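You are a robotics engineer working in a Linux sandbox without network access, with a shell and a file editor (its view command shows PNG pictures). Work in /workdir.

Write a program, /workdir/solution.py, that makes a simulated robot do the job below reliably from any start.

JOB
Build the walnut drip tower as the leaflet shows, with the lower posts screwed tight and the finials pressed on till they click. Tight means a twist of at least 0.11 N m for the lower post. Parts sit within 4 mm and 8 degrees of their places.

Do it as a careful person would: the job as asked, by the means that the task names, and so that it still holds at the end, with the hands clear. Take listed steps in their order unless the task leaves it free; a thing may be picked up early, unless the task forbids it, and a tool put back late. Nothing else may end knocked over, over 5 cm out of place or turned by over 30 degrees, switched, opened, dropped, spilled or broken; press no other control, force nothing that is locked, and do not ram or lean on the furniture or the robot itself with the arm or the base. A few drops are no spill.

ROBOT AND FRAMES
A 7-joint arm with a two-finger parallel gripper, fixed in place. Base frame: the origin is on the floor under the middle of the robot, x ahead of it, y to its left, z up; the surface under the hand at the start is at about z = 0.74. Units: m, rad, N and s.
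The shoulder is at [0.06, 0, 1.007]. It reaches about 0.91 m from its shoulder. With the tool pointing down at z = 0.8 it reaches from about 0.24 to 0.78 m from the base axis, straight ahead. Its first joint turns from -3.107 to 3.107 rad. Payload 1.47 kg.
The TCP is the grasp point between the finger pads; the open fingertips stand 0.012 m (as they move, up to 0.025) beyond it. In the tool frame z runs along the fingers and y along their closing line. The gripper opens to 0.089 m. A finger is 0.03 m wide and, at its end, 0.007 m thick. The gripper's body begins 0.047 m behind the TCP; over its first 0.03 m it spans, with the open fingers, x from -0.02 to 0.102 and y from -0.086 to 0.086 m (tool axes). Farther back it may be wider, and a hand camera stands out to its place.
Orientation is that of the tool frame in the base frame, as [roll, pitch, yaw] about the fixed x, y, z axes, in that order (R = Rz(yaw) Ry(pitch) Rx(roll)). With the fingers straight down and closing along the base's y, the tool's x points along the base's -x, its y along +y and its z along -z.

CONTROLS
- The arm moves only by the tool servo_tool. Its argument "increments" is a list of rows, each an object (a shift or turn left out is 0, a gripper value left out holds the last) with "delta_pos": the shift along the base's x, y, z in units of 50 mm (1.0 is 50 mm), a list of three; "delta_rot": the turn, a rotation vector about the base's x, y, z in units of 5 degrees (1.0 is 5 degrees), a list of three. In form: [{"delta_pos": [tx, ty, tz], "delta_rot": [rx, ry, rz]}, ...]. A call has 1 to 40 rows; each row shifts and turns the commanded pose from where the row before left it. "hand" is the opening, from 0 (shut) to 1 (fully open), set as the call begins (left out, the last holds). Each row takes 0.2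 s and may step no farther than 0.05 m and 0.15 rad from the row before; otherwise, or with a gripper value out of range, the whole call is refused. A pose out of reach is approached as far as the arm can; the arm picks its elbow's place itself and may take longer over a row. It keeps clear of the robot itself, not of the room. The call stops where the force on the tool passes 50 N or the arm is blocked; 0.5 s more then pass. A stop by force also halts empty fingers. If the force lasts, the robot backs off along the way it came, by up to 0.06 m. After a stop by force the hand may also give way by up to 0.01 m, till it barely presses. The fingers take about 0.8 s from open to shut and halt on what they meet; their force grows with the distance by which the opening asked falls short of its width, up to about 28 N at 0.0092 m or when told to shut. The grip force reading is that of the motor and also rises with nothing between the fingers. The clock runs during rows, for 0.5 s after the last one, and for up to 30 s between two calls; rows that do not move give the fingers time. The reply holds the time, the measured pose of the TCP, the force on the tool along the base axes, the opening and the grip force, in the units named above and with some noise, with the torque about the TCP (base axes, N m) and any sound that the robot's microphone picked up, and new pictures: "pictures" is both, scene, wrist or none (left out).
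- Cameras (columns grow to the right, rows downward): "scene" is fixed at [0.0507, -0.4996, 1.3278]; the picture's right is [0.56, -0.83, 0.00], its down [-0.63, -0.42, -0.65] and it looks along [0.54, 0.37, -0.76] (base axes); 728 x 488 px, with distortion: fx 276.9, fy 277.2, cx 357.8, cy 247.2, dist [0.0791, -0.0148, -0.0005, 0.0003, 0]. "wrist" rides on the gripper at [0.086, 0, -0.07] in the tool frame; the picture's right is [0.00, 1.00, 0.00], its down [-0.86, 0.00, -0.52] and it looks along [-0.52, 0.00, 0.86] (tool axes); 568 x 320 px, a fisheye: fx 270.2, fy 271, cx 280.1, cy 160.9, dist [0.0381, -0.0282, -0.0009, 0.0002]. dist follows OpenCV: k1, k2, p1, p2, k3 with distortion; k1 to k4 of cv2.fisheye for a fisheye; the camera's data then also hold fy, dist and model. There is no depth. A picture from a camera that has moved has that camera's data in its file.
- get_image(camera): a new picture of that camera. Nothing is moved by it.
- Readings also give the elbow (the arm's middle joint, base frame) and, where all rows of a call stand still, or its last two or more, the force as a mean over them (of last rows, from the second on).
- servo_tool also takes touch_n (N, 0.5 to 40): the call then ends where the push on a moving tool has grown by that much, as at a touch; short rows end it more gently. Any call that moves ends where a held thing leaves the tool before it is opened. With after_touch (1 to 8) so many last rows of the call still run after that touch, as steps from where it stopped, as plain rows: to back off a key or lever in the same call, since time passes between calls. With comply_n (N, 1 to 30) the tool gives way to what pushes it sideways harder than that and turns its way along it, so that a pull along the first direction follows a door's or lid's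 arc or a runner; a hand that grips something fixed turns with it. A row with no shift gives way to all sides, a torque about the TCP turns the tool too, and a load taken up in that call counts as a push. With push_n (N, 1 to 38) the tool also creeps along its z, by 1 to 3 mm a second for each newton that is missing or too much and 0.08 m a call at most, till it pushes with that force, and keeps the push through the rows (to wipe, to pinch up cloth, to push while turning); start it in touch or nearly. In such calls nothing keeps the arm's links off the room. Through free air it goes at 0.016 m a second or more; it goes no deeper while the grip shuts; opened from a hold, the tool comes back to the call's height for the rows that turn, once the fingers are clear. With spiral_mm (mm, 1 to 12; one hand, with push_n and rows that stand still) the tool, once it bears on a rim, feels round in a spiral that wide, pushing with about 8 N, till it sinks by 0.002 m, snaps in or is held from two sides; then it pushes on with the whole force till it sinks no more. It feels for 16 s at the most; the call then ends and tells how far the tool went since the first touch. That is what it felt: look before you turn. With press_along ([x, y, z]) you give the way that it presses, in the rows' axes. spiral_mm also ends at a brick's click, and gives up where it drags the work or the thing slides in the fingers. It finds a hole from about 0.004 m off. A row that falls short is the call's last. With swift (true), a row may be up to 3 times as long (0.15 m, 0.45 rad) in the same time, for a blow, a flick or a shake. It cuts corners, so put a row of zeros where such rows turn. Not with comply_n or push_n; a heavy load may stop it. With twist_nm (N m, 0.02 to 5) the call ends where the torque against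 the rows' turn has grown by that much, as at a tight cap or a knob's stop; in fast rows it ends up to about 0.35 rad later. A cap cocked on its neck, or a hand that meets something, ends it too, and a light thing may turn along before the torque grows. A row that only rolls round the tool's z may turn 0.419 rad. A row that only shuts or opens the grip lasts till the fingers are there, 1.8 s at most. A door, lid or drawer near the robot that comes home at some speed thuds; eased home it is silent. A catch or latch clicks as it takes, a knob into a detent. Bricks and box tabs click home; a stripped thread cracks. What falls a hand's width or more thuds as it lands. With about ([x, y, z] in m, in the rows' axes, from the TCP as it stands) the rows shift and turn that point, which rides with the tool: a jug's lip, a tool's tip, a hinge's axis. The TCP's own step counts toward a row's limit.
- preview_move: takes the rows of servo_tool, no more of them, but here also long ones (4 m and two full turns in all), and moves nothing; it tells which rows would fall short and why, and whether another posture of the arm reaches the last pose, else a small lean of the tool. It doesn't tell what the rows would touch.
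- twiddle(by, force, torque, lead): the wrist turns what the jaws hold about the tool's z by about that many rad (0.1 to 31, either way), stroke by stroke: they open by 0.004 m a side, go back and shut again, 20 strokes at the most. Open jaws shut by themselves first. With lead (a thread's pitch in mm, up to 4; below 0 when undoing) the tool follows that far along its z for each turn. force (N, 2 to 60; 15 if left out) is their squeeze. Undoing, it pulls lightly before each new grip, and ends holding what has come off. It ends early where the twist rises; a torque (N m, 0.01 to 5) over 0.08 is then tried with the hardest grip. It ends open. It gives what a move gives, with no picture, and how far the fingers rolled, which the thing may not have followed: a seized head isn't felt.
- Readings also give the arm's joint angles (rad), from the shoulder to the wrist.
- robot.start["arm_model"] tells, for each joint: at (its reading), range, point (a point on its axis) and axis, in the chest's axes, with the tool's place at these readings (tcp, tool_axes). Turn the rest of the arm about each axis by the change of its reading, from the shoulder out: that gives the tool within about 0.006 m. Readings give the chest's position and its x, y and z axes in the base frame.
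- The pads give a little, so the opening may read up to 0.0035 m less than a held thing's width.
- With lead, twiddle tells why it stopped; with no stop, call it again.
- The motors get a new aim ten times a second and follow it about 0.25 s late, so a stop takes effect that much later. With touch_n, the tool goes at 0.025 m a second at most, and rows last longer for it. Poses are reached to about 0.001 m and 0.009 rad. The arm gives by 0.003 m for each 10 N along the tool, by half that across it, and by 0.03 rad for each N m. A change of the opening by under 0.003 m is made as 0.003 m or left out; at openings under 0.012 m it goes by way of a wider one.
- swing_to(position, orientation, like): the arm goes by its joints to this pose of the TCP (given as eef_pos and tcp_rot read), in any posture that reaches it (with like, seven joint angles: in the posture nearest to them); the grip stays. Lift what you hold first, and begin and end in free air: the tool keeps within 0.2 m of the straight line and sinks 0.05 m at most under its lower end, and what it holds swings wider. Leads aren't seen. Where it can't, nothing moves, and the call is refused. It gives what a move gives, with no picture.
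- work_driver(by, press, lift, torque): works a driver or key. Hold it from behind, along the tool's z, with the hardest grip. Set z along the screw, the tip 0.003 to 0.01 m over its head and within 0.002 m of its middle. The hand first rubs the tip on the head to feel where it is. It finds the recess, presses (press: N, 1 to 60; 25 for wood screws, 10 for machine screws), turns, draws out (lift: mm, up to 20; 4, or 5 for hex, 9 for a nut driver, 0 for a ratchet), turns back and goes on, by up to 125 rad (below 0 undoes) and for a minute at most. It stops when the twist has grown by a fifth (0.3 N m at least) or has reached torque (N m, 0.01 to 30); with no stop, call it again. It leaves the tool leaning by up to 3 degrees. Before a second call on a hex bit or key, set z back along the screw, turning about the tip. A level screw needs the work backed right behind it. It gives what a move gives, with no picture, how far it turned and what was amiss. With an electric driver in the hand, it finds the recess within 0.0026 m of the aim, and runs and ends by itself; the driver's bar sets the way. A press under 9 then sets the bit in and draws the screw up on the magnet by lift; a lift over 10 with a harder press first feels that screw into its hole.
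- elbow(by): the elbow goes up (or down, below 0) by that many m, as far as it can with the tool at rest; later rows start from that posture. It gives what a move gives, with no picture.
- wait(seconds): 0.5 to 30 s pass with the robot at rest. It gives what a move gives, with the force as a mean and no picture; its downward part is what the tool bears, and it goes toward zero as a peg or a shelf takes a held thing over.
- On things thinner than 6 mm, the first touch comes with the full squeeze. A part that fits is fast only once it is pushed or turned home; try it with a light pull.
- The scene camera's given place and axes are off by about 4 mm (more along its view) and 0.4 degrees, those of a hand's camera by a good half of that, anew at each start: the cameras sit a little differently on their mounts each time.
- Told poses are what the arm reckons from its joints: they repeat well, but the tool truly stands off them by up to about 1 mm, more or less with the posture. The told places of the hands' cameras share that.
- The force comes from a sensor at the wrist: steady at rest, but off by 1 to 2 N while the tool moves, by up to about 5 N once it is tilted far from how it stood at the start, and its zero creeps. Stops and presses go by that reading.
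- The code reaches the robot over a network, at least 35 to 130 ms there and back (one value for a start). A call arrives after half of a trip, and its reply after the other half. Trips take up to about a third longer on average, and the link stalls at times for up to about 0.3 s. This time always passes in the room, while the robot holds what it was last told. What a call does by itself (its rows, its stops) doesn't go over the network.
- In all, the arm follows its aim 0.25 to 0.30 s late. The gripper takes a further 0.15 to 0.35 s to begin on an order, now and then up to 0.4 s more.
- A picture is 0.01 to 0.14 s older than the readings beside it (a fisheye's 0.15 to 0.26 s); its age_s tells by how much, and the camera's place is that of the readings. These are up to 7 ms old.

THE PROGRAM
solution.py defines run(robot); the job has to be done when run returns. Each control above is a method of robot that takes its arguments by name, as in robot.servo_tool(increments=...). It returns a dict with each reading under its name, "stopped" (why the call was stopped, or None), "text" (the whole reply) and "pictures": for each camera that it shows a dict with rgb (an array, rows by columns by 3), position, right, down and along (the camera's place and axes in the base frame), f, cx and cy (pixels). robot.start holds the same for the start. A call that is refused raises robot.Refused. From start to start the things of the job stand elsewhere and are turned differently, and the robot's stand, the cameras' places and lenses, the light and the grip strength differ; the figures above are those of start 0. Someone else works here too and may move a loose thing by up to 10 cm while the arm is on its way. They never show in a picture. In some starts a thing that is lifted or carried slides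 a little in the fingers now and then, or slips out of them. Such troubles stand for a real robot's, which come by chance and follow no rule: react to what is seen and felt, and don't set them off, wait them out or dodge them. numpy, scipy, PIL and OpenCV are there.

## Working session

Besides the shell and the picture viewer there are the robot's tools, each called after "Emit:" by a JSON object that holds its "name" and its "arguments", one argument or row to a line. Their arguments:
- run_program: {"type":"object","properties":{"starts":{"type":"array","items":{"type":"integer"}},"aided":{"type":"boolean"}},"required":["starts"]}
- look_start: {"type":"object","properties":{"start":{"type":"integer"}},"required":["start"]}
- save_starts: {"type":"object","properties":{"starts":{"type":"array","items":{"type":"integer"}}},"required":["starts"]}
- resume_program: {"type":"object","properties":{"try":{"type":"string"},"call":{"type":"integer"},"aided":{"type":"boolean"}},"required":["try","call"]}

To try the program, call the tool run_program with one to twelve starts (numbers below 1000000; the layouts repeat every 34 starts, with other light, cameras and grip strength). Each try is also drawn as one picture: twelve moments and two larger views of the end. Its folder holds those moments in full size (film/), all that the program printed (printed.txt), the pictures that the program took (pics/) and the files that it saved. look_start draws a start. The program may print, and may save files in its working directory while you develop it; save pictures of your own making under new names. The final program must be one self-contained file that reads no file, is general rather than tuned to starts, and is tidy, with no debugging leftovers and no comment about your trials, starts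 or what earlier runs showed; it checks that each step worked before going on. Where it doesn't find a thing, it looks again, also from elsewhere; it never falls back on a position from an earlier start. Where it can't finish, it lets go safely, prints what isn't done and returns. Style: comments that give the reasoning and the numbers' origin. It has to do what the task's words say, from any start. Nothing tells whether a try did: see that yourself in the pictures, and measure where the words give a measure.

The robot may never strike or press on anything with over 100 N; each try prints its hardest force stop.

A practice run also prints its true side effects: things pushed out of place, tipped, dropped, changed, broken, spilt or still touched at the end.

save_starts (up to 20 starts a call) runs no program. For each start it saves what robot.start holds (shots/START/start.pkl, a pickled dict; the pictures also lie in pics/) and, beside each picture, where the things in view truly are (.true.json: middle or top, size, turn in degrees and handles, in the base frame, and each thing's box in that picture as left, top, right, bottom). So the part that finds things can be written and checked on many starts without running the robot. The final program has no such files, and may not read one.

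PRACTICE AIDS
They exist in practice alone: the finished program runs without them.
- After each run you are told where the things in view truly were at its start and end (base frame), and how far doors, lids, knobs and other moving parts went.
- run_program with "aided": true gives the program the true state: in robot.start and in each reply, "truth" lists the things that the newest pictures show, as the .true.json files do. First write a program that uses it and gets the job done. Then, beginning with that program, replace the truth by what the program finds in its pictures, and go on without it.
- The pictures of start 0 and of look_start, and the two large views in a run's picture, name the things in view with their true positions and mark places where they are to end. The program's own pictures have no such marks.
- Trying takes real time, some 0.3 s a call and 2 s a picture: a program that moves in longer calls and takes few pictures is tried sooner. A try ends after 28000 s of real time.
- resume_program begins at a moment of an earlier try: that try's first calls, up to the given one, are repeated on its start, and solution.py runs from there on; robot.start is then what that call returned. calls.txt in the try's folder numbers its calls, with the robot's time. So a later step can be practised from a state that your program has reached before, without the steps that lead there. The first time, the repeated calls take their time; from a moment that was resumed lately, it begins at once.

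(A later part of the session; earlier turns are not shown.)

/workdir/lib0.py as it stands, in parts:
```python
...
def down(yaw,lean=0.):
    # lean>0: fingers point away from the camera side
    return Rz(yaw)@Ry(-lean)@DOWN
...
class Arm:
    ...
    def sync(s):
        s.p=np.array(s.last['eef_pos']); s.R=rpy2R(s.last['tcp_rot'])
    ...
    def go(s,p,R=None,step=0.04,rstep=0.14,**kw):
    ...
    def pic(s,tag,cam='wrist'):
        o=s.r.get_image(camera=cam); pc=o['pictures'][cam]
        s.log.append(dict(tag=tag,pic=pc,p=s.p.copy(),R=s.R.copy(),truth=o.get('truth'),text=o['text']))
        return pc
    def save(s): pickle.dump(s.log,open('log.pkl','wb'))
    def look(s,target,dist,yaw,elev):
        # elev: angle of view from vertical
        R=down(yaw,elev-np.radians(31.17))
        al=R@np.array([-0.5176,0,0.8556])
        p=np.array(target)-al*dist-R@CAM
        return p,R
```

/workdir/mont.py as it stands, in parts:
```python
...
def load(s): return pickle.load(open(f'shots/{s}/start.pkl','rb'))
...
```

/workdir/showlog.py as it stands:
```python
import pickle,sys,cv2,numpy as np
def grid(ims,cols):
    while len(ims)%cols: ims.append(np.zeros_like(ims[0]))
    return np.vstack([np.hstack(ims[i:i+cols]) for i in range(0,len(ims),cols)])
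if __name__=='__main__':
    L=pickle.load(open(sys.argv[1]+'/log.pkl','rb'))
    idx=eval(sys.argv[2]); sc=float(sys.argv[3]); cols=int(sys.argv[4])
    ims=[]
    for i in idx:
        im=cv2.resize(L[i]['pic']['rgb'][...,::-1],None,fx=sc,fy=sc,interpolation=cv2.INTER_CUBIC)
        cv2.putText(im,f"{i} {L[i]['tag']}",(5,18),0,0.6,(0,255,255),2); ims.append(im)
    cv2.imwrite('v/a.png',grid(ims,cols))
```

View /workdir/v/a.png

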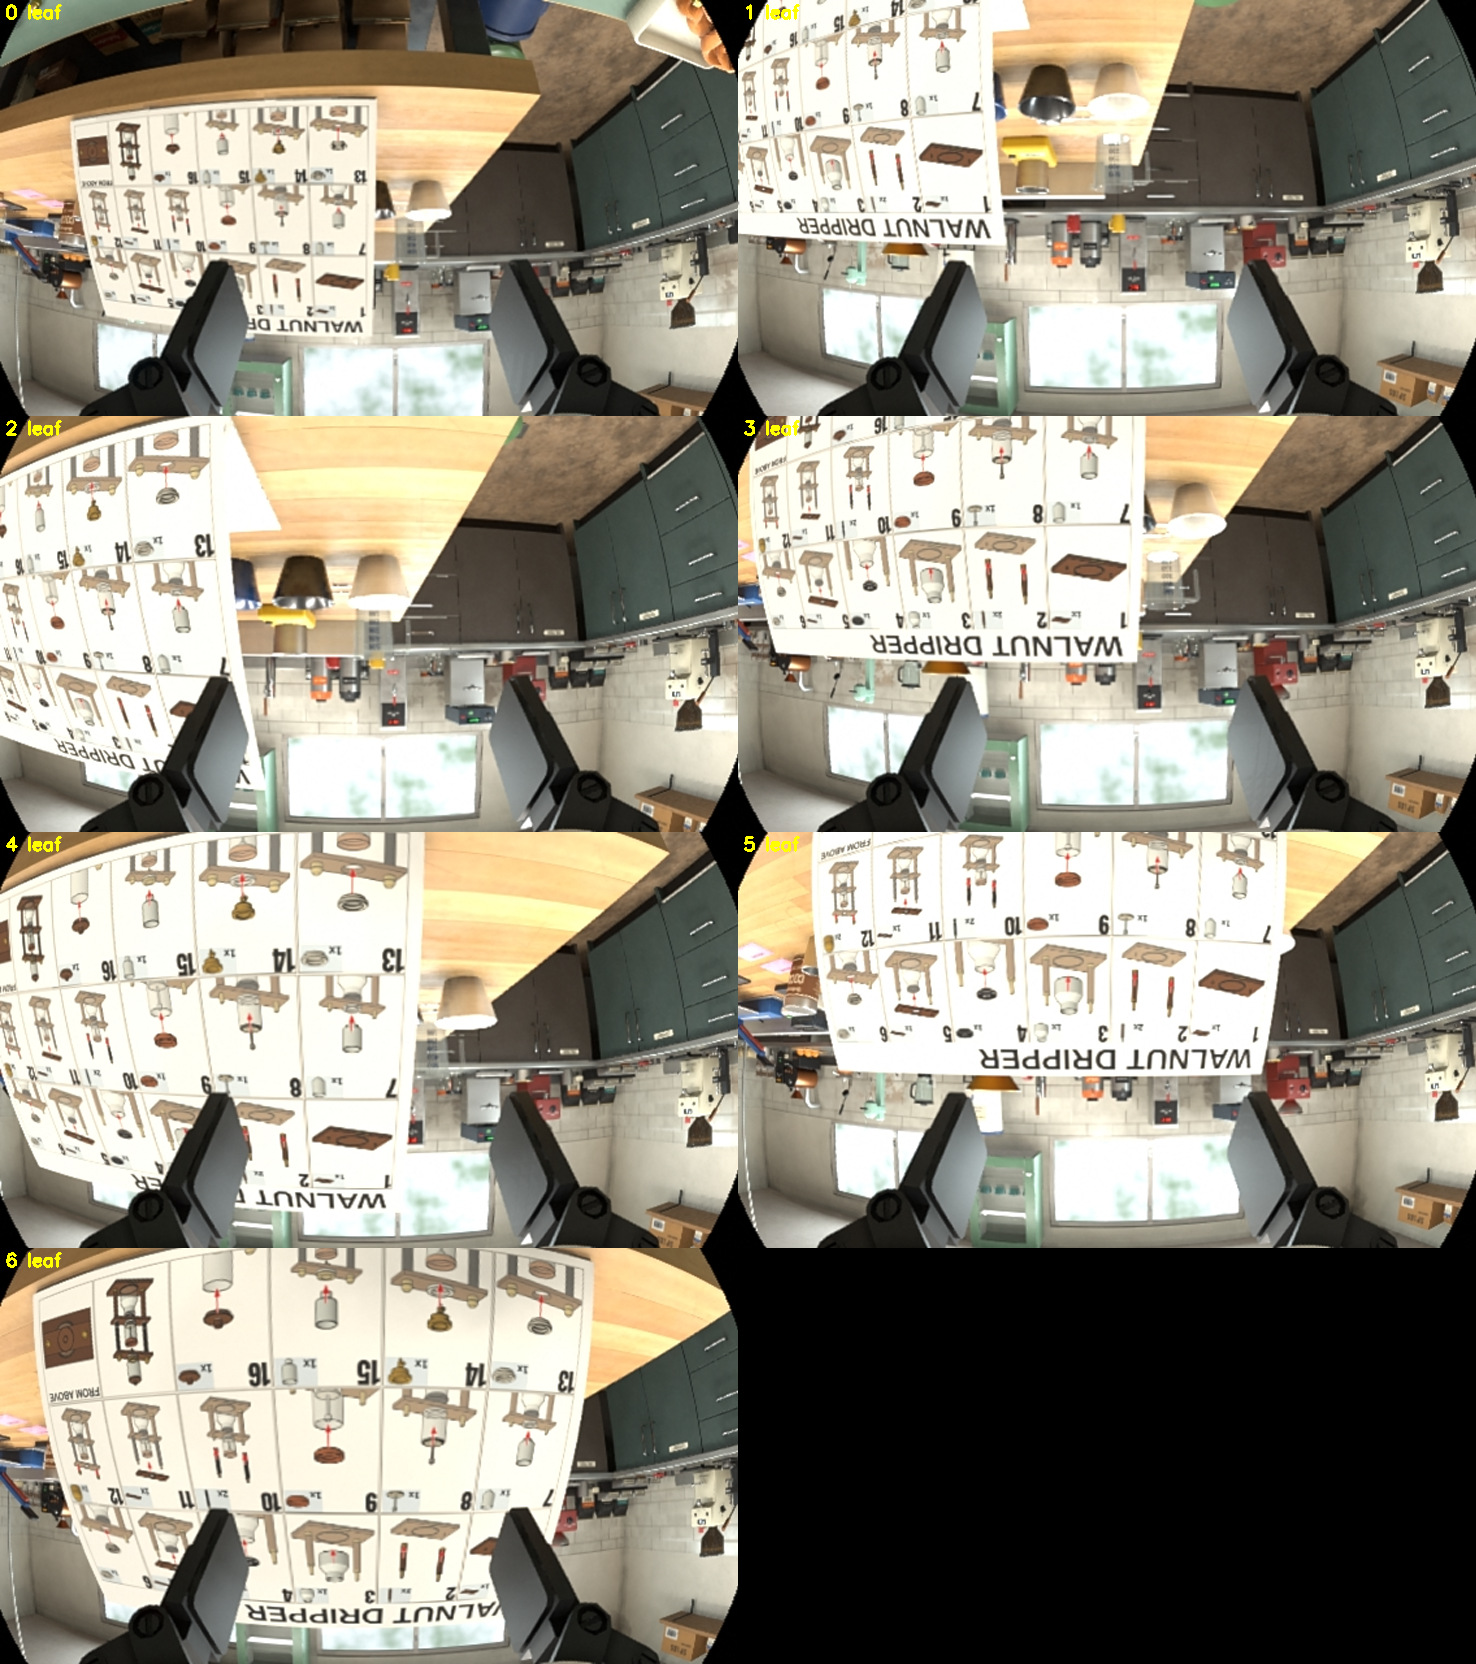

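```bash
cd /workdir; cat > kin0.py <<'E'
from lib0 import *
for s in (0,1,5):
    st=pickle.load(open(f'shots/{s}/start.pkl','rb')); m=st['arm_model']
    P=np.array(m['point']);A=np.array(m['axis']);at=np.array(m['at'])
    R=np.eye(3);t=np.zeros(3)
    for i in range(7):
        print(i,R@P[i]+t,R@A[i])
        Ri=Rot.from_rotvec(-at[i]*A[i]/np.linalg.norm(A[i])).as_matrix()
        t=t+R@(P[i]-Ri@P[i]); R=R@Ri
    print(R@np.array(m['tcp'])+t, R@np.array(m['tool_axes']).T, m['range'])
E
python3 kin0.py; python3 showlog.py runs/004_start0 "[7,8,9]" 1.4 2; python3 -c "
import pickle,cv2
L=pickle.load(open('runs/004_start0/log.pkl','rb'))
im=L[6]['pic']['rgb'][::-1,::-1,::-1][20:,100:560]
cv2.imwrite('v/b.png',cv2.resize(im,None,fx=3.3,fy=3.3,interpolation=cv2.INTER_CUBIC))"
```

```text
0 [0.06 0.   0.  ] [0. 0. 1.]
1 [0.06 0.   0.  ] [-0.  1.  0.]
2 [ 0.06   -0.      0.2931] [-0.0001  0.      1.    ]
3 [0.1124 0.     0.293 ] [-0.  1. -0.]
4 [ 0.0349 -0.      0.6355] [-0.0001 -0.      1.    ]
5 [ 0.0349 -0.      0.6355] [-0.  1. -0.]
6 [-0.0411  0.      0.7324] [-0. -0.  1.]
[-0.0411  0.0001  0.8822] [[-1.  0. -0.]
 [-0. -1. -0.]
 [-0. -0.  1.]] [[-3.05433, 3.05433], [-2.02458, 2.05949], [-3.05433, 3.05433], [-0.05236, 3.15905], [-3.05433, 3.05433], [-1.65806, 3.10669], [-3.05433, 3.05433]]
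0 [0.06 0.   0.  ] [0. 0. 1.]
1 [0.06 0.   0.  ] [0.0001 1.     0.    ]
2 [ 0.06  -0.     0.293] [-0.0001 -0.      1.    ]
3 [ 0.1125 -0.0001  0.293 ] [0.0001 1.     0.0001]
4 [ 0.0349 -0.0001  0.6355] [-0.0001 -0.0001  1.    ]
5 [ 0.0349 -0.0001  0.6355] [ 0.0001  1.     -0.    ]
6 [-0.0411 -0.0001  0.7326] [-0.0002 -0.      1.    ]
[-0.0412 -0.0001  0.8824] [[-1.     -0.0001 -0.0002]
 [ 0.0001 -1.     -0.    ]
 [-0.0002 -0.      1.    ]] [[-3.05433, 3.05433], [-2.02458, 2.05949], [-3.05433, 3.05433], [-0.05236, 3.15905], [-3.05433, 3.05433], [-1.65806, 3.10669], [-3.05433, 3.05433]]
0 [0.06 0.   0.  ] [0. 0. 1.]
1 [0.06 0.   0.  ] [0.0001 1.     0.    ]
2 [ 0.06  -0.     0.293] [-0.0001 -0.      1.    ]
3 [ 0.1125 -0.      0.293 ] [0.0001 1.     0.    ]
4 [ 0.0349 -0.      0.6354] [-0.0001  0.      1.    ]
5 [ 0.0349 -0.      0.6354] [0.0001 1.0001 0.    ]
6 [-0.0412 -0.0001  0.7325] [-0.0001 -0.      1.    ]
[-0.0412 -0.0001  0.8823] [[-1.     -0.     -0.0001]
 [ 0.     -1.     -0.    ]
 [-0.0001 -0.      1.    ]] [[-3.05433, 3.05433], [-2.02458, 2.05949], [-3.05433, 3.05433], [-0.05236, 3.15905], [-3.05433, 3.05433], [-1.65806, 3.10669], [-3.05433, 3.05433]]
```

View /workdir/v/b.png

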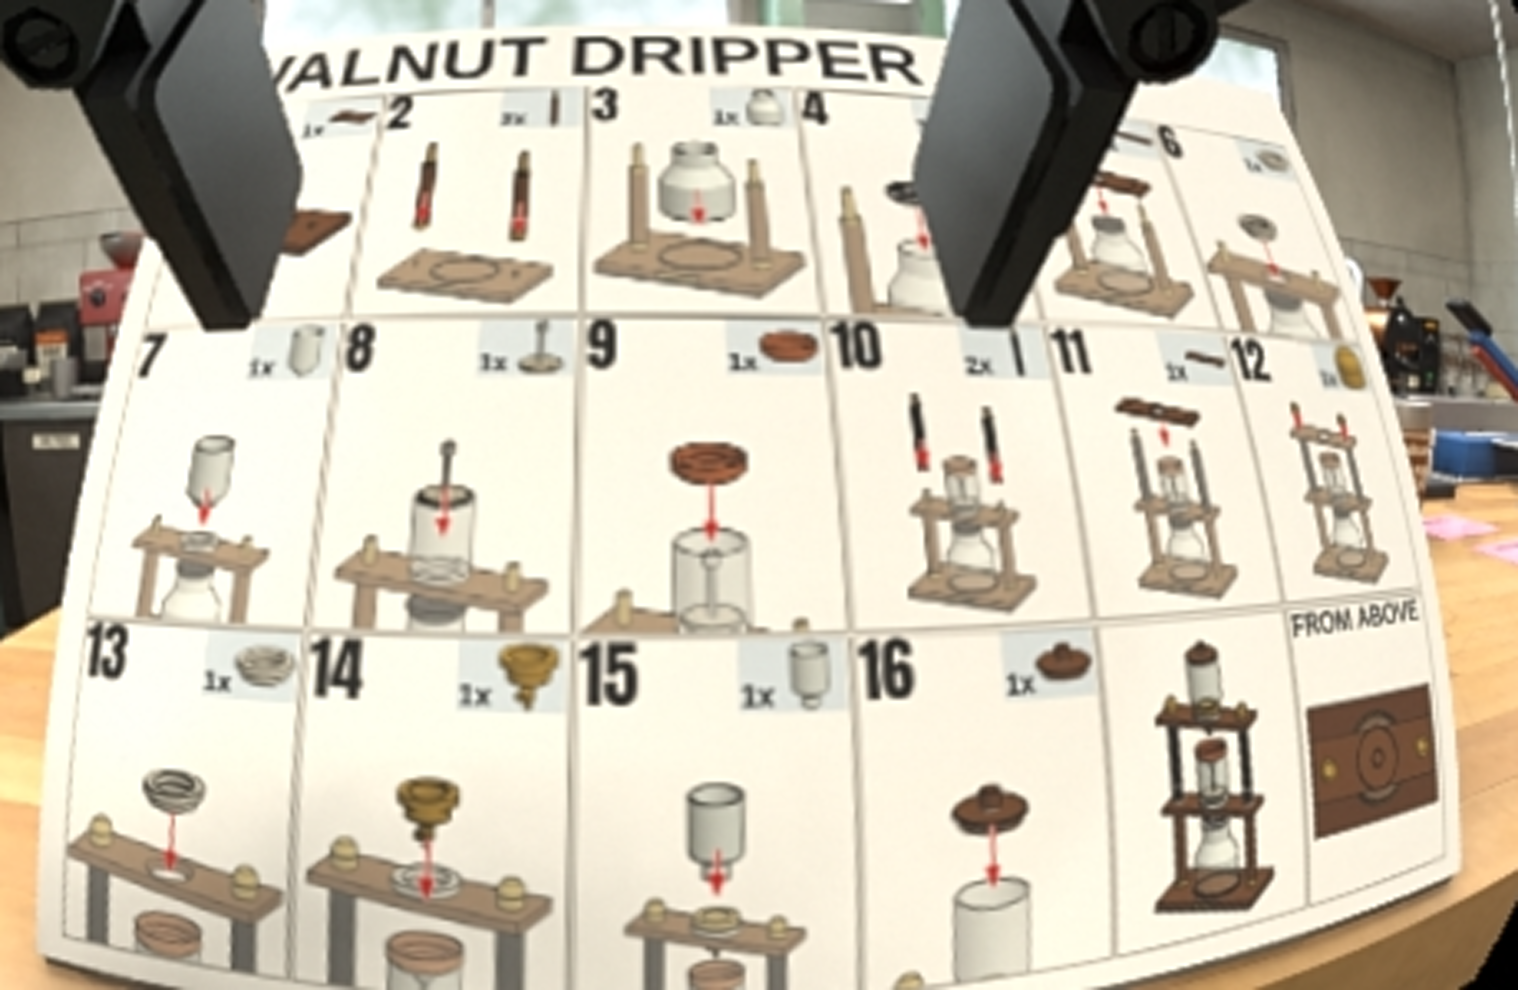

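```bash
cd /workdir; cat >> lib0.py <<'E'
JP=np.array([[.06,0,0],[.06,0,0],[.06,0,.293],[.1125,0,.293],[.035,0,.6355],[.035,0,.6355],[-.041,0,.7325]])+[0,0,1.007]
JA=np.array([[0,0,1],[0,1,0],[0,0,1],[0,1,0],[0,0,1],[0,1,0],[0,0,1.]])
LO=np.array([-3.054,-2.024,-3.054,-.052,-3.054,-1.658,-3.054]);HI=np.array([3.054,2.059,3.054,3.159,3.054,3.106,3.054])
def fk(q):
    R=np.eye(3);t=np.zeros(3);P=[];A=[]
    for i in range(7):
        P.append(R@JP[i]+t);A.append(R@JA[i])
        c,s=np.cos(q[i]),np.sin(q[i])
        Ri=np.array([[c,-s,0],[s,c,0],[0,0,1]]) if i%2==0 else np.array([[c,0,s],[0,1,0],[-s,0,c]])
        t=t+R@(JP[i]-Ri@JP[i]);R=R@Ri
    return R@np.array([-.041,0,1.8894])+t,R@np.diag([-1.,-1,1]),np.array(P),np.array(A)
def ik(p,R,q0=None,it=80):
    az=np.arctan2(p[1],p[0]-.06)
    if q0 is None:
        q=np.array([az,.5,0,1.3,0,1.3,0]); x=R[:,0]; q[6]=np.clip((az-np.arctan2(x[1],x[0])+np.pi)%(2*np.pi)-np.pi,-3,3)
    else: q=np.array(q0,float)
    for k in range(it):
        t,Rq,P,A=fk(q)
        e=np.r_[p-t,.3*Rot.from_matrix(R@Rq.T).as_rotvec()]
        J=np.vstack([np.cross(A,t-P).T,.3*A.T])
        Ji=J.T@np.linalg.inv(J@J.T+1e-4*np.eye(6))
        z=np.zeros(7); z[2]=-.3*q[2]*(k<it-15)
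        dq=Ji@e+z-Ji@(J@z); dq*=min(1,.3/(abs(dq).max()+1e-9))
        q=np.clip(q+dq,LO+.03,HI-.03)
    return q,np.linalg.norm(e)
def swing(a,p,R):
    q,e=ik(np.array(p),R)
    if e>.002: print('noik',p,e); return False
    try:
        a.last=a.r.swing_to(position=list(map(float,p)),orientation=Rot.from_matrix(R).as_euler('xyz').tolist(),like=q.tolist())
    except a.r.Refused as ex:
        print('refused',ex); return False
    a.sync(); print('swing',q,a.last['joint angles'],a.last['stopped']); return True
E
sed -i 's/        o=s.r.get_image(camera=cam); pc=o\[.pictures.\]\[cam\]/        s.r.wait(seconds=0.5); o=s.r.get_image(camera=cam); pc=o["pictures"][cam]/' lib0.py
sed -i 's/text=o\[.text.\]))/text=s.last["text"],q=s.last["joint angles"]))/' lib0.py
cat lib0.py > solution.py; cat >> solution.py <<'E'
def run(robot):
    a=Arm(robot); d=np.radians
    swing(a,[0.45,0,1.1],down(np.pi))
    def view(tag,tgt,dist,yaw,el,top=1.0):
        p,R=a.look(tgt,dist,d(yaw),d(el))
        q,e=ik(p,R,a.last['joint angles'])
        a.go([*a.p[:2],max(top,a.p[2])]); 
        if not swing(a,[p[0],p[1],max(top,p[2])],R): return
        a.go(p,R); a.pic(tag); print(tag,p,a.last['joint angles'])
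    B=[0.454,-0.121,0.768]
    view('base',B,0.17,180,20)
    view('base',B,0.17,112,60)
    view('stud',[0.454+0.07*np.cos(d(-158)),-0.121+0.07*np.sin(d(-158)),0.775],0.15,112,55)
    view('dish',[0.254,-0.095,0.748],0.14,90,31)
    view('dish',[0.254,-0.095,0.748],0.16,90,60)
    view('valve',[0.337,-0.6,0.754],0.15,90,31)
    view('valve',[0.337,-0.6,0.754],0.15,180,45)
    view('rings',[0.384,-0.39,0.754],0.16,180,31)
    view('rings',[0.384,-0.39,0.754],0.17,180,55)
    view('lid',[0.308,-0.4,0.76],0.17,180,60)
    view('shelf',[0.462,-0.425,0.76],0.17,180,31)
    view('shelf',[0.544,-0.425,0.76],0.17,180,62)
    view('shelf',[0.50,-0.36,0.76],0.17,270,62)
    view('posts',[0.556,0.135,0.83],0.22,180,65,1.05)
    view('posts',[0.556,0.135,0.88],0.2,180,31,1.05)
    view('brew',[0.421,0.038,0.8],0.19,270,62,1.05)
    view('filter',[0.339,0.101,0.78],0.19,180,31,1.05)
    view('filter',[0.339,0.101,0.78],0.22,300,55,1.05)
    view('carafe',[0.466,0.205,0.8],0.21,90,55,1.05)
    view('water',[0.28,0.211,0.8],0.19,90,62,1.05)
    view('cover',[0.371,0.22,0.76],0.23,90,40,1.05)
    a.save()
E
```

```text
(no output)
```

Emit:
{"name": "run_program", "arguments": {
  "starts": [0]
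}}

```text
start 0: the program ran to its end; ended at 116 s after 91 calls; force stops 0; side effects: none; picture: runs/005_start0/film.png
truly, at the start (base frame, m): walnut tower base middle [0.454, -0.121, 0.754], turned -158.0 degrees; upper post middle [0.556, 0.085, 0.82], turned -90.0 degrees; tower shelf middle [0.544, -0.425, 0.758], turned -90.0 degrees; white seat ring middle [0.384, -0.355, 0.754], turned -90.0 degrees; upper post middle [0.556, 0.03, 0.82], turned -90.0 degrees; tower shelf middle [0.462, -0.425, 0.758], turned -90.0 degrees; white seat ring middle [0.384, -0.43, 0.754], turned -90.0 degrees; drip carafe middle [0.466, 0.205, 0.796], turned -90.0 degrees; carafe cover middle [0.371, 0.22, 0.753], turned -90.0 degrees; brew glass middle [0.421, 0.038, 0.793], turned 109.0 degrees; stone filter middle [0.339, 0.101, 0.775], turned 156.0 degrees; shower dish middle [0.254, -0.095, 0.748], turned 44.0 degrees; drip valve middle [0.337, -0.6, 0.754], turned 111.0 degrees; water glass middle [0.28, 0.211, 0.794], turned 5.0 degrees; tower lid middle [0.308, -0.4, 0.76], turned -90.0 degrees; lower post middle [0.556, 0.24, 0.824], turned -90.0 degrees
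truly, at the end (base frame, m): walnut tower base middle [0.454, -0.121, 0.754], turned -158.0 degrees; upper post middle [0.556, 0.085, 0.82], turned -90.0 degrees; tower shelf middle [0.544, -0.425, 0.758], turned -90.0 degrees; white seat ring middle [0.384, -0.355, 0.754], turned -90.0 degrees; upper post middle [0.556, 0.03, 0.82], turned -90.0 degrees; tower shelf middle [0.462, -0.425, 0.758], turned -90.0 degrees; white seat ring middle [0.384, -0.43, 0.754], turned -90.0 degrees; drip carafe middle [0.466, 0.205, 0.796], turned -90.0 degrees; carafe cover middle [0.371, 0.22, 0.753], turned -90.0 degrees; brew glass middle [0.421, 0.038, 0.793], turned 109.0 degrees; stone filter middle [0.339, 0.101, 0.775], turned 156.0 degrees; shower dish middle [0.254, -0.095, 0.748], turned 44.0 degrees; drip valve middle [0.337, -0.6, 0.754], turned 111.0 degrees; water glass middle [0.28, 0.211, 0.794], turned 5.0 degrees; tower lid middle [0.308, -0.4, 0.76], turned -90.0 degrees; lower post middle [0.556, 0.24, 0.824], turned -90.0 degrees
.881] None
rings [ 0.3806 -0.39    0.8209] [-0.86, 0.318, -0.028, 2.084, 0.024, 0.74, -0.902]
swing [-0.7039  0.4584 -0.      1.3263 -0.2661  1.6778 -0.6894] [-0.684, 0.454, -0.028, 1.333, -0.255, 1.669, -0.695] None
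rings [ 0.4163 -0.39    0.8222] [-0.688, 0.602, -0.04, 1.616, -0.258, 1.253, -0.602]
swing [-0.7752  0.3427 -0.      1.5132 -0.3455  1.6551 -0.7396] [-0.792, 0.339, 0.021, 1.518, -0.351, 1.649, -0.737] None
lid [ 0.3461 -0.4     0.8251] [-0.791, 0.517, -0.003, 1.766, -0.368, 1.253, -0.611]
swing [-0.8118  0.3853  0.      1.4424  0.0022  1.3119 -0.8124] [-0.838, 0.389, 0.033, 1.436, -0.01, 1.319, -0.805] None
shelf [ 0.4638 -0.425   0.8355] [-0.827, 0.527, 0.019, 1.712, -0.01, 0.897, -0.805]
noik [np.float64(0.5843791013211104), np.float64(-0.425), 1.0] 0.08873468987763893
swing [-0.4681  0.0571 -0.      1.9946 -0.61    0.9245 -1.7046] [-0.483, 0.058, 0.016, 1.995, -0.609, 0.925, -1.709] None
shelf [ 0.5    -0.3196  0.8238] [-0.459, 0.344, -0.065, 2.128, -0.902, 0.579, -1.332]
noik [np.float64(0.6449764547432515), np.float64(0.13499999999999998), 1.05] 0.07075524192822989
swing [ 0.2575  0.1759 -0.      1.5878 -0.0008  1.375   0.2577] [0.269, 0.178, -0.014, 1.583, 0.003, 1.381, 0.251] None
posts [0.5732 0.135  0.9812] [0.269, 0.19, -0.01, 1.766, -0.005, 1.182, 0.258]
swing [ 0.5542 -0.1742  0.      2.0252 -0.451   1.5926 -0.9568] [0.532, -0.176, 0.019, 2.026, -0.447, 1.592, -0.965] None
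brew [0.421  0.096  0.8732] [0.503, 0.021, 0.014, 2.332, -0.52, 1.134, -0.744]
swing [ 0.3347 -0.5898  0.      2.3348 -0.001   1.3939  0.3349] [0.309, -0.593, 0.019, 2.339, 0.01, 1.393, 0.325] None
filter [0.3511 0.101  0.8726] [0.3, -0.417, 0.035, 2.737, 0.017, 0.82, 0.319]
swing [ 0.9124 -0.5551  0.0003  2.3337 -0.3833  1.532  -1.1339] [0.895, -0.559, 0.012, 2.337, -0.377, 1.527, -1.143] None
filter [0.3024 0.1644 0.8769] [0.853, -0.375, 0.003, 2.7, -0.464, 1.014, -0.946]
swing [ 0.1238 -0.2361 -0.      2.109   0.4369  1.2453  1.5578] [0.175, -0.237, -0.045, 2.114, 0.426, 1.236, 1.567] None
carafe [0.466  0.1399 0.8912] [0.194, -0.061, -0.03, 2.386, 0.567, 0.833, 1.342]
swing [ 0.1613 -0.9305 -0.0061  2.6239  0.536   1.3845  1.6438] [0.129, -0.932, 0.016, 2.621, 0.55, 1.398, 1.623] None
water [0.28   0.153  0.8732] [0.222, -0.731, 0.049, 3.014, 0.766, 0.869, 1.321]
swing [ 0.4052 -0.4842 -0.      2.2803  0.1475  1.2873  1.9388] [0.41, -0.482, -0.007, 2.279, 0.148, 1.288, 1.939] None
cover [0.371  0.1679 0.8802] [0.403, -0.311, 0.026, 2.646, 0.211, 0.75, 1.85]
```

```bash
cd /workdir; python3 -c "
import pickle
L=pickle.load(open('runs/005_start0/log.pkl','rb'))
print([(i,l['tag']) for i,l in enumerate(L)])"; python3 showlog.py runs/005_start0 "range(0,6)" 1.35 2; cp v/a.png v/b.png; python3 showlog.py runs/005_start0 "range(6,12)" 1.35 2; cp v/a.png v/c.png;  python3 showlog.py runs/005_start0 "range(12,18)" 1.35 2
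```

```text
[(0, 'base'), (1, 'base'), (2, 'stud'), (3, 'dish'), (4, 'valve'), (5, 'rings'), (6, 'rings'), (7, 'lid'), (8, 'shelf'), (9, 'shelf'), (10, 'posts'), (11, 'brew'), (12, 'filter'), (13, 'filter'), (14, 'carafe'), (15, 'water'), (16, 'cover')]Traceback (most recent call last):
  File "/workdir/showlog.py", line 10, in <module>
    im=cv2.resize(L[i]['pic']['rgb'][...,::-1],None,fx=sc,fy=sc,interpolation=cv2.INTER_CUBIC)
                  ~^^^
IndexError: list index out of range
```

View /workdir/v/b.png

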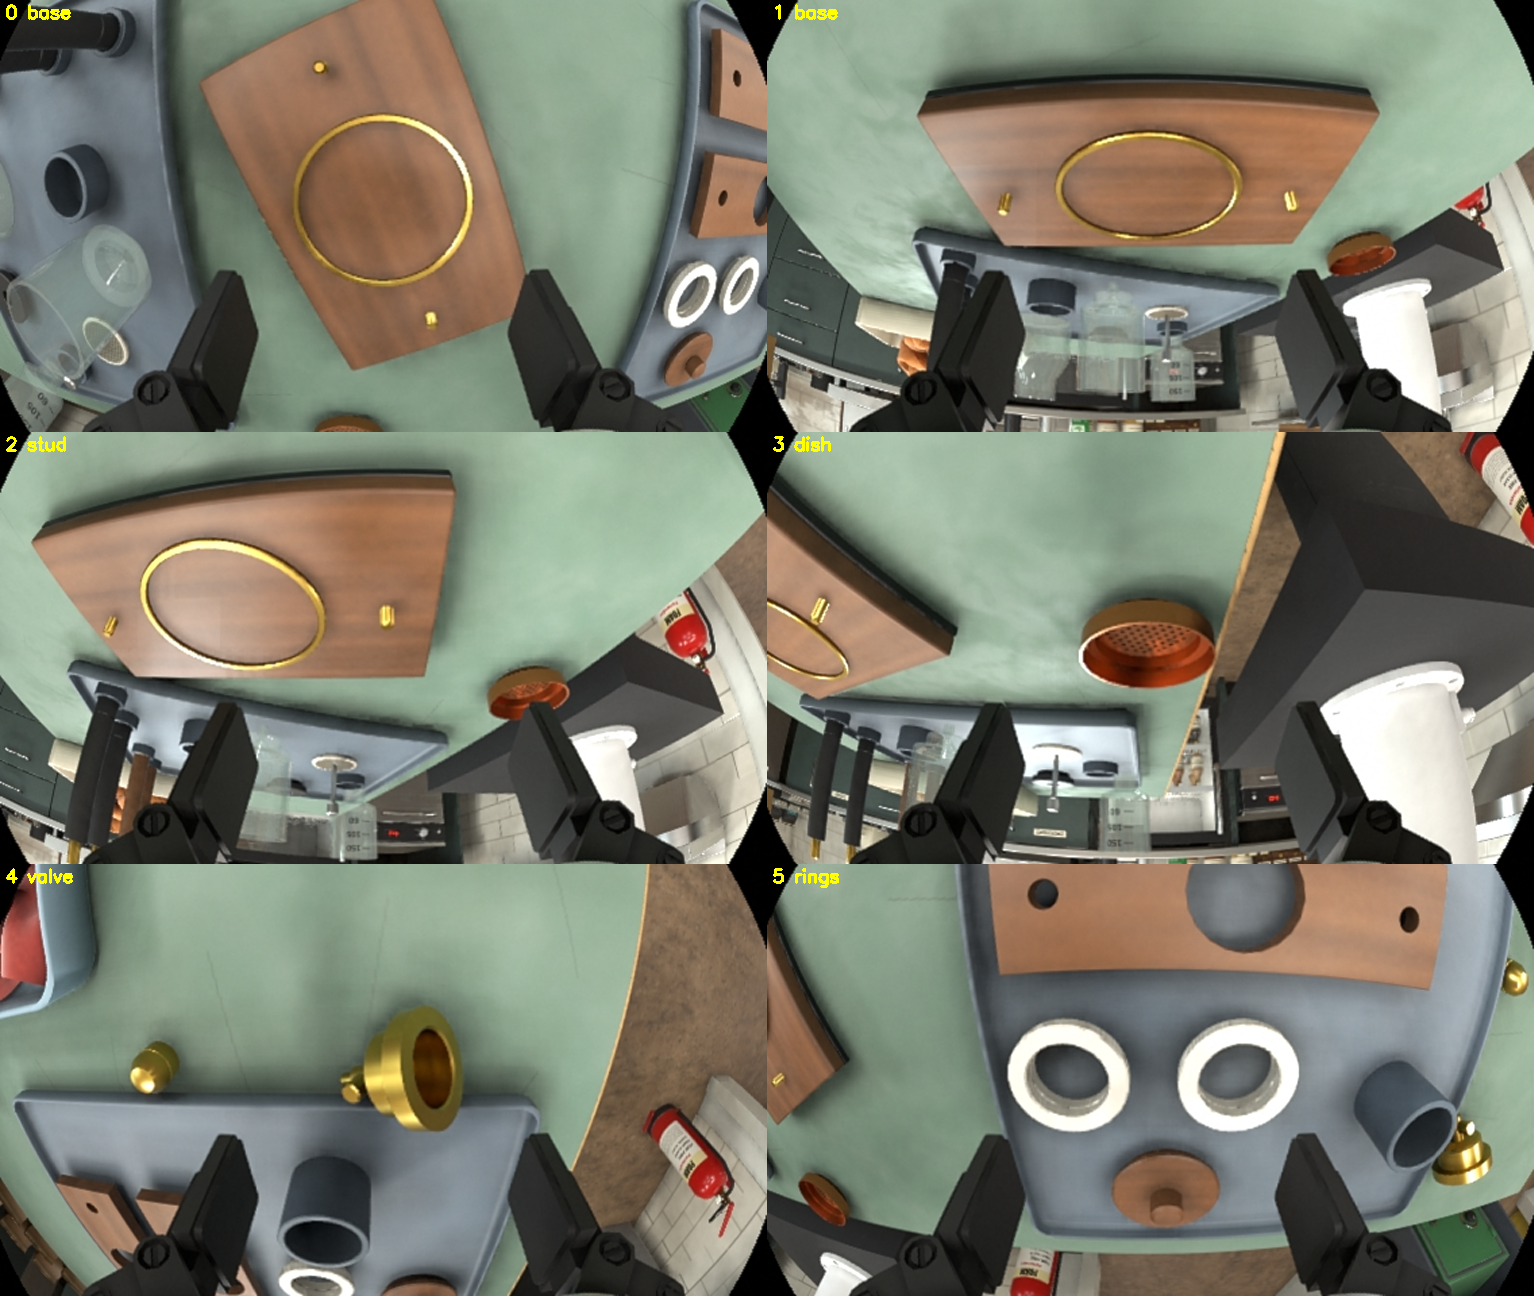

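View /workdir/v/c.png

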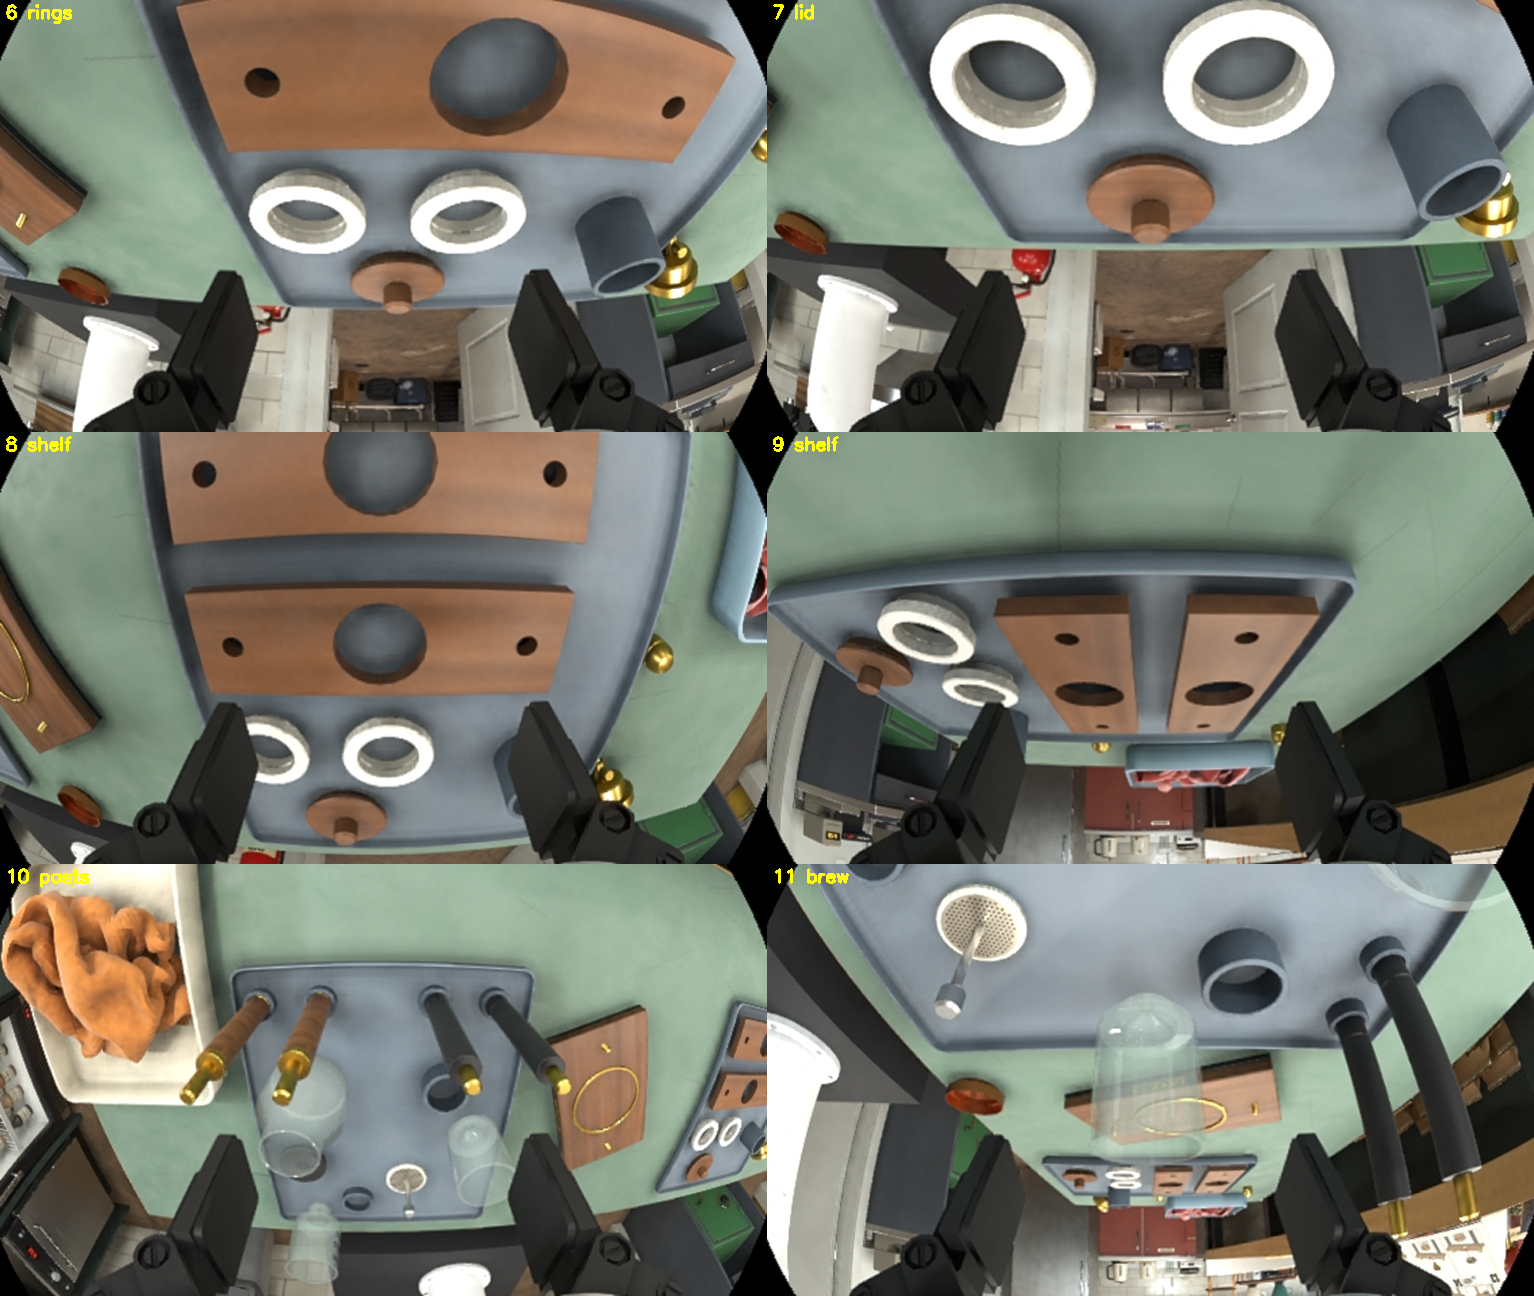

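View /workdir/v/a.png

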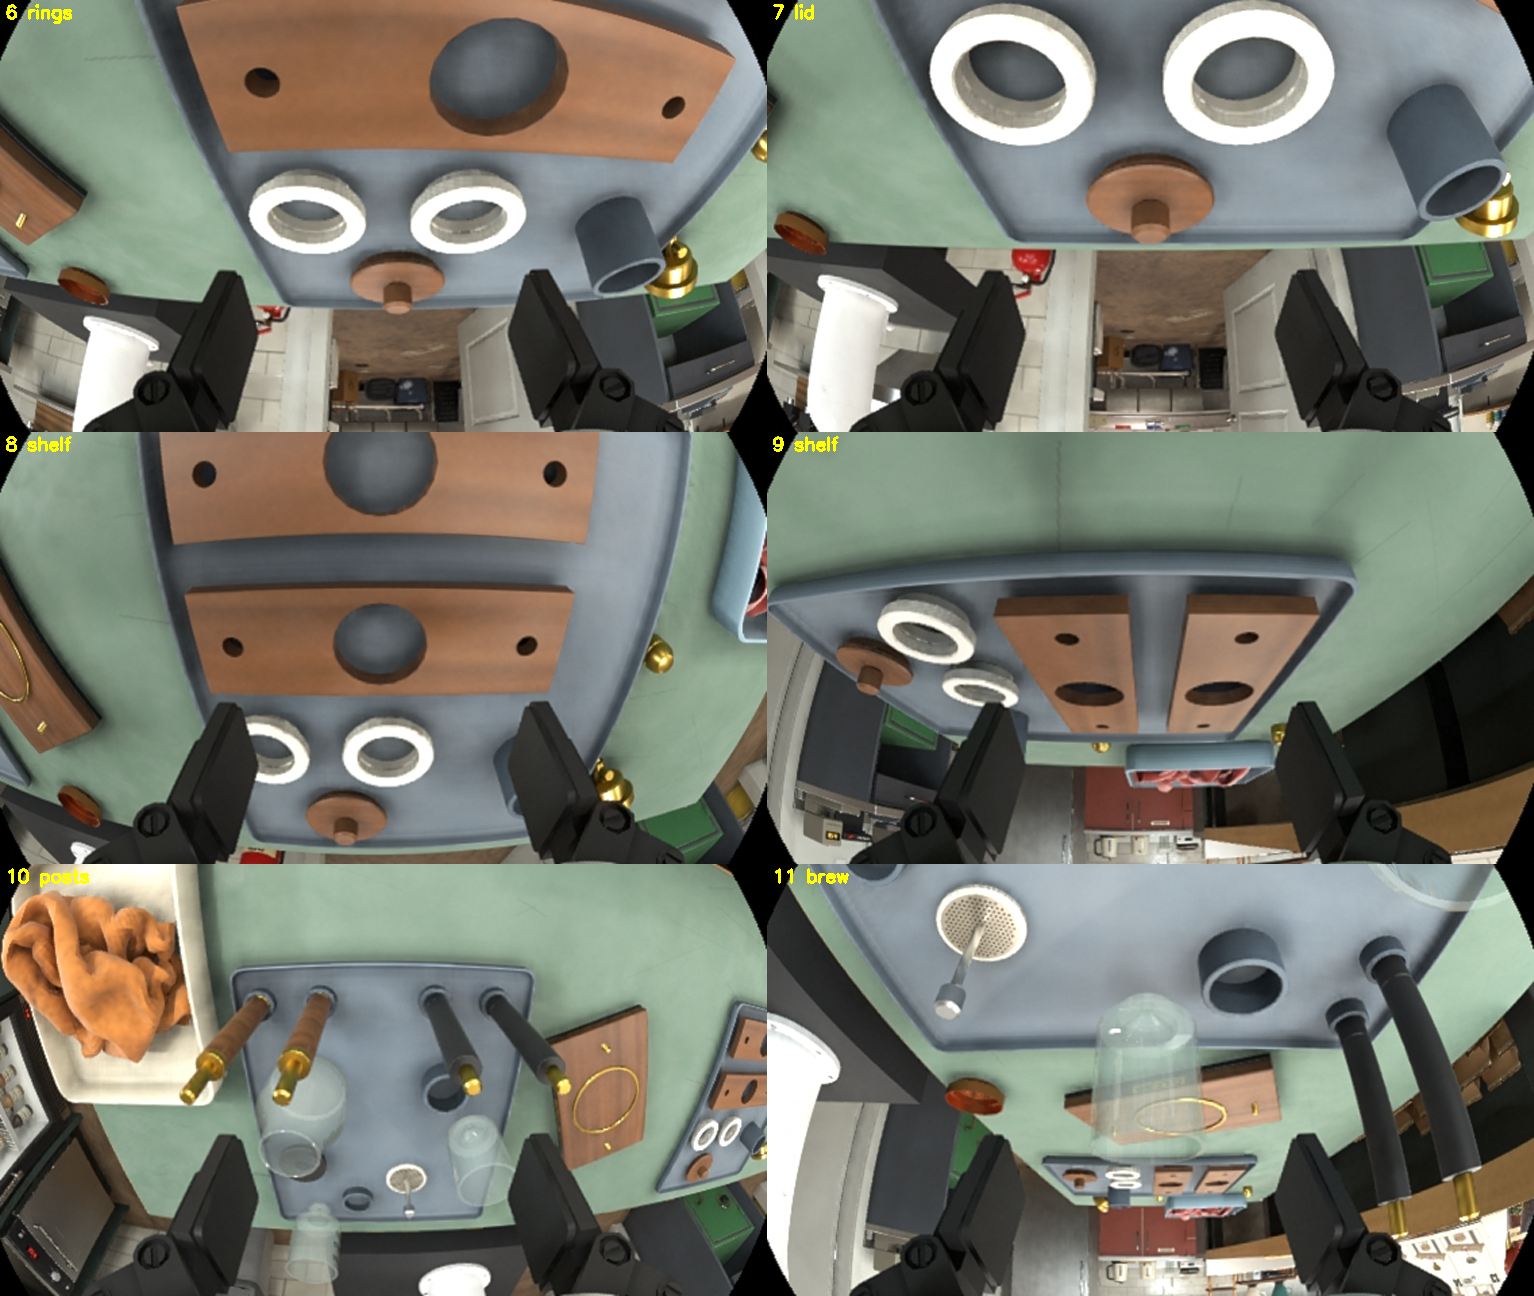

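```bash
cd /workdir; cat > geo.py <<'E'
from lib0 import *
from showlog import grid
def proj(pc,P):
    P=np.asarray(P,float)-pc['position']
    x,y,z=P@pc['right'],P@pc['down'],P@pc['along']
    k=pc['dist']
    if pc['model']=='fisheye':
        r=np.hypot(x,y)+1e-12; t=np.arctan2(r,z); t2=t*t
        s=t*(1+t2*(k[0]+t2*(k[1]+t2*(k[2]+t2*k[3]))))/r
        return np.stack([pc['cx']+pc['f']*s*x,pc['cy']+pc['fy']*s*y],-1)
    x=x/z;y=y/z;r2=x*x+y*y;s=1+r2*(k[0]+r2*(k[1]+r2*k[4]))
    return np.stack([pc['cx']+pc['f']*(x*s+2*k[2]*x*y+k[3]*(r2+2*x*x)),pc['cy']+pc['fy']*(y*s+2*k[3]*x*y+k[2]*(r2+2*y*y))],-1)
def plane(pc,o,u,v,ur,vr,res,tick=0.01):
    U=np.arange(ur[0],ur[1],res);V=np.arange(vr[1],vr[0],-res)
    P=np.asarray(o)+U[None,:,None]*np.asarray(u)+V[:,None,None]*np.asarray(v)
    m=proj(pc,P).astype(np.float32)
    im=cv2.remap(pc['rgb'][...,::-1].copy(),m[...,0],m[...,1],cv2.INTER_CUBIC)
    ov=im.copy()
    for t in np.arange(np.ceil(ur[0]/tick),ur[1]/tick):
        x=int(round((t*tick-ur[0])/res)); cv2.line(ov,(x,0),(x,im.shape[0]),(0,0,255) if t==0 else (255,255,0),1); cv2.putText(im,str(int(round(t*tick*1000))),(x+1,10),0,.35,(0,0,255));cv2.putText(ov,str(int(round(t*tick*1000))),(x+1,10),0,.35,(0,0,255))
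    for t in np.arange(np.ceil(vr[0]/tick),vr[1]/tick):
        y=int(round((vr[1]-t*tick)/res)); cv2.line(ov,(0,y),(im.shape[1],y),(0,0,255) if t==0 else (255,255,0),1); cv2.putText(im,str(int(round(t*tick*1000))),(0,y-1),0,.35,(0,0,255));cv2.putText(ov,str(int(round(t*tick*1000))),(0,y-1),0,.35,(0,0,255))
    return cv2.addWeighted(im,.7,ov,.3,0)
def side(pc,o,w,h0,h1,res,axis=(0,0,1)):
    a=np.array(axis,float); u=np.cross(np.array(o)-pc['position'],a); u/=np.linalg.norm(u)
    return plane(pc,o,u,a,(-w,w),(h0,h1),res)
def top(pc,o,w,res,h=None): return plane(pc,o,[1,0,0],[0,1,0],(-w,w),(-(h or w),h or w),res)
def hs(ims):
    H=max(i.shape[0] for i in ims)
    return np.hstack([np.pad(i,((0,H-i.shape[0]),(0,4),(0,0))) for i in ims])
def vs(ims):
    H=max(i.shape[1] for i in ims)
    return np.vstack([np.pad(i,((0,4),(0,H-i.shape[1]),(0,0))) for i in ims])
def LOG(r): return pickle.load(open(f'runs/{r}/log.pkl','rb'))
E
cat > m1.py <<'E'
from geo import *
L=[l['pic'] for l in LOG('005_start0')]
r=0.00022
cv2.imwrite('v/b.png',vs([hs([side(L[1],[.421,.038,.746],.04,-.01,.12,r),side(L[11],[.421,.038,.746],.04,-.01,.12,r),side(L[15],[.28,.211,.746],.04,-.01,.12,r),side(L[14],[.466,.205,.746],.05,-.01,.12,r)]),
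hs([side(L[3],[.339,.101,.746],.035,-.01,.075,r),side(L[11],[.339,.101,.746],.035,-.02,.075,r),side(L[3],[.254,-.095,.74],.04,-.02,.05,r),side(L[7],[.308,-.4,.746],.04,-.02,.05,r)])]))
E
python3 m1.py; python3 showlog.py runs/005_start0 "range(12,17)" 1.35 2
```

```text
(no output)
```

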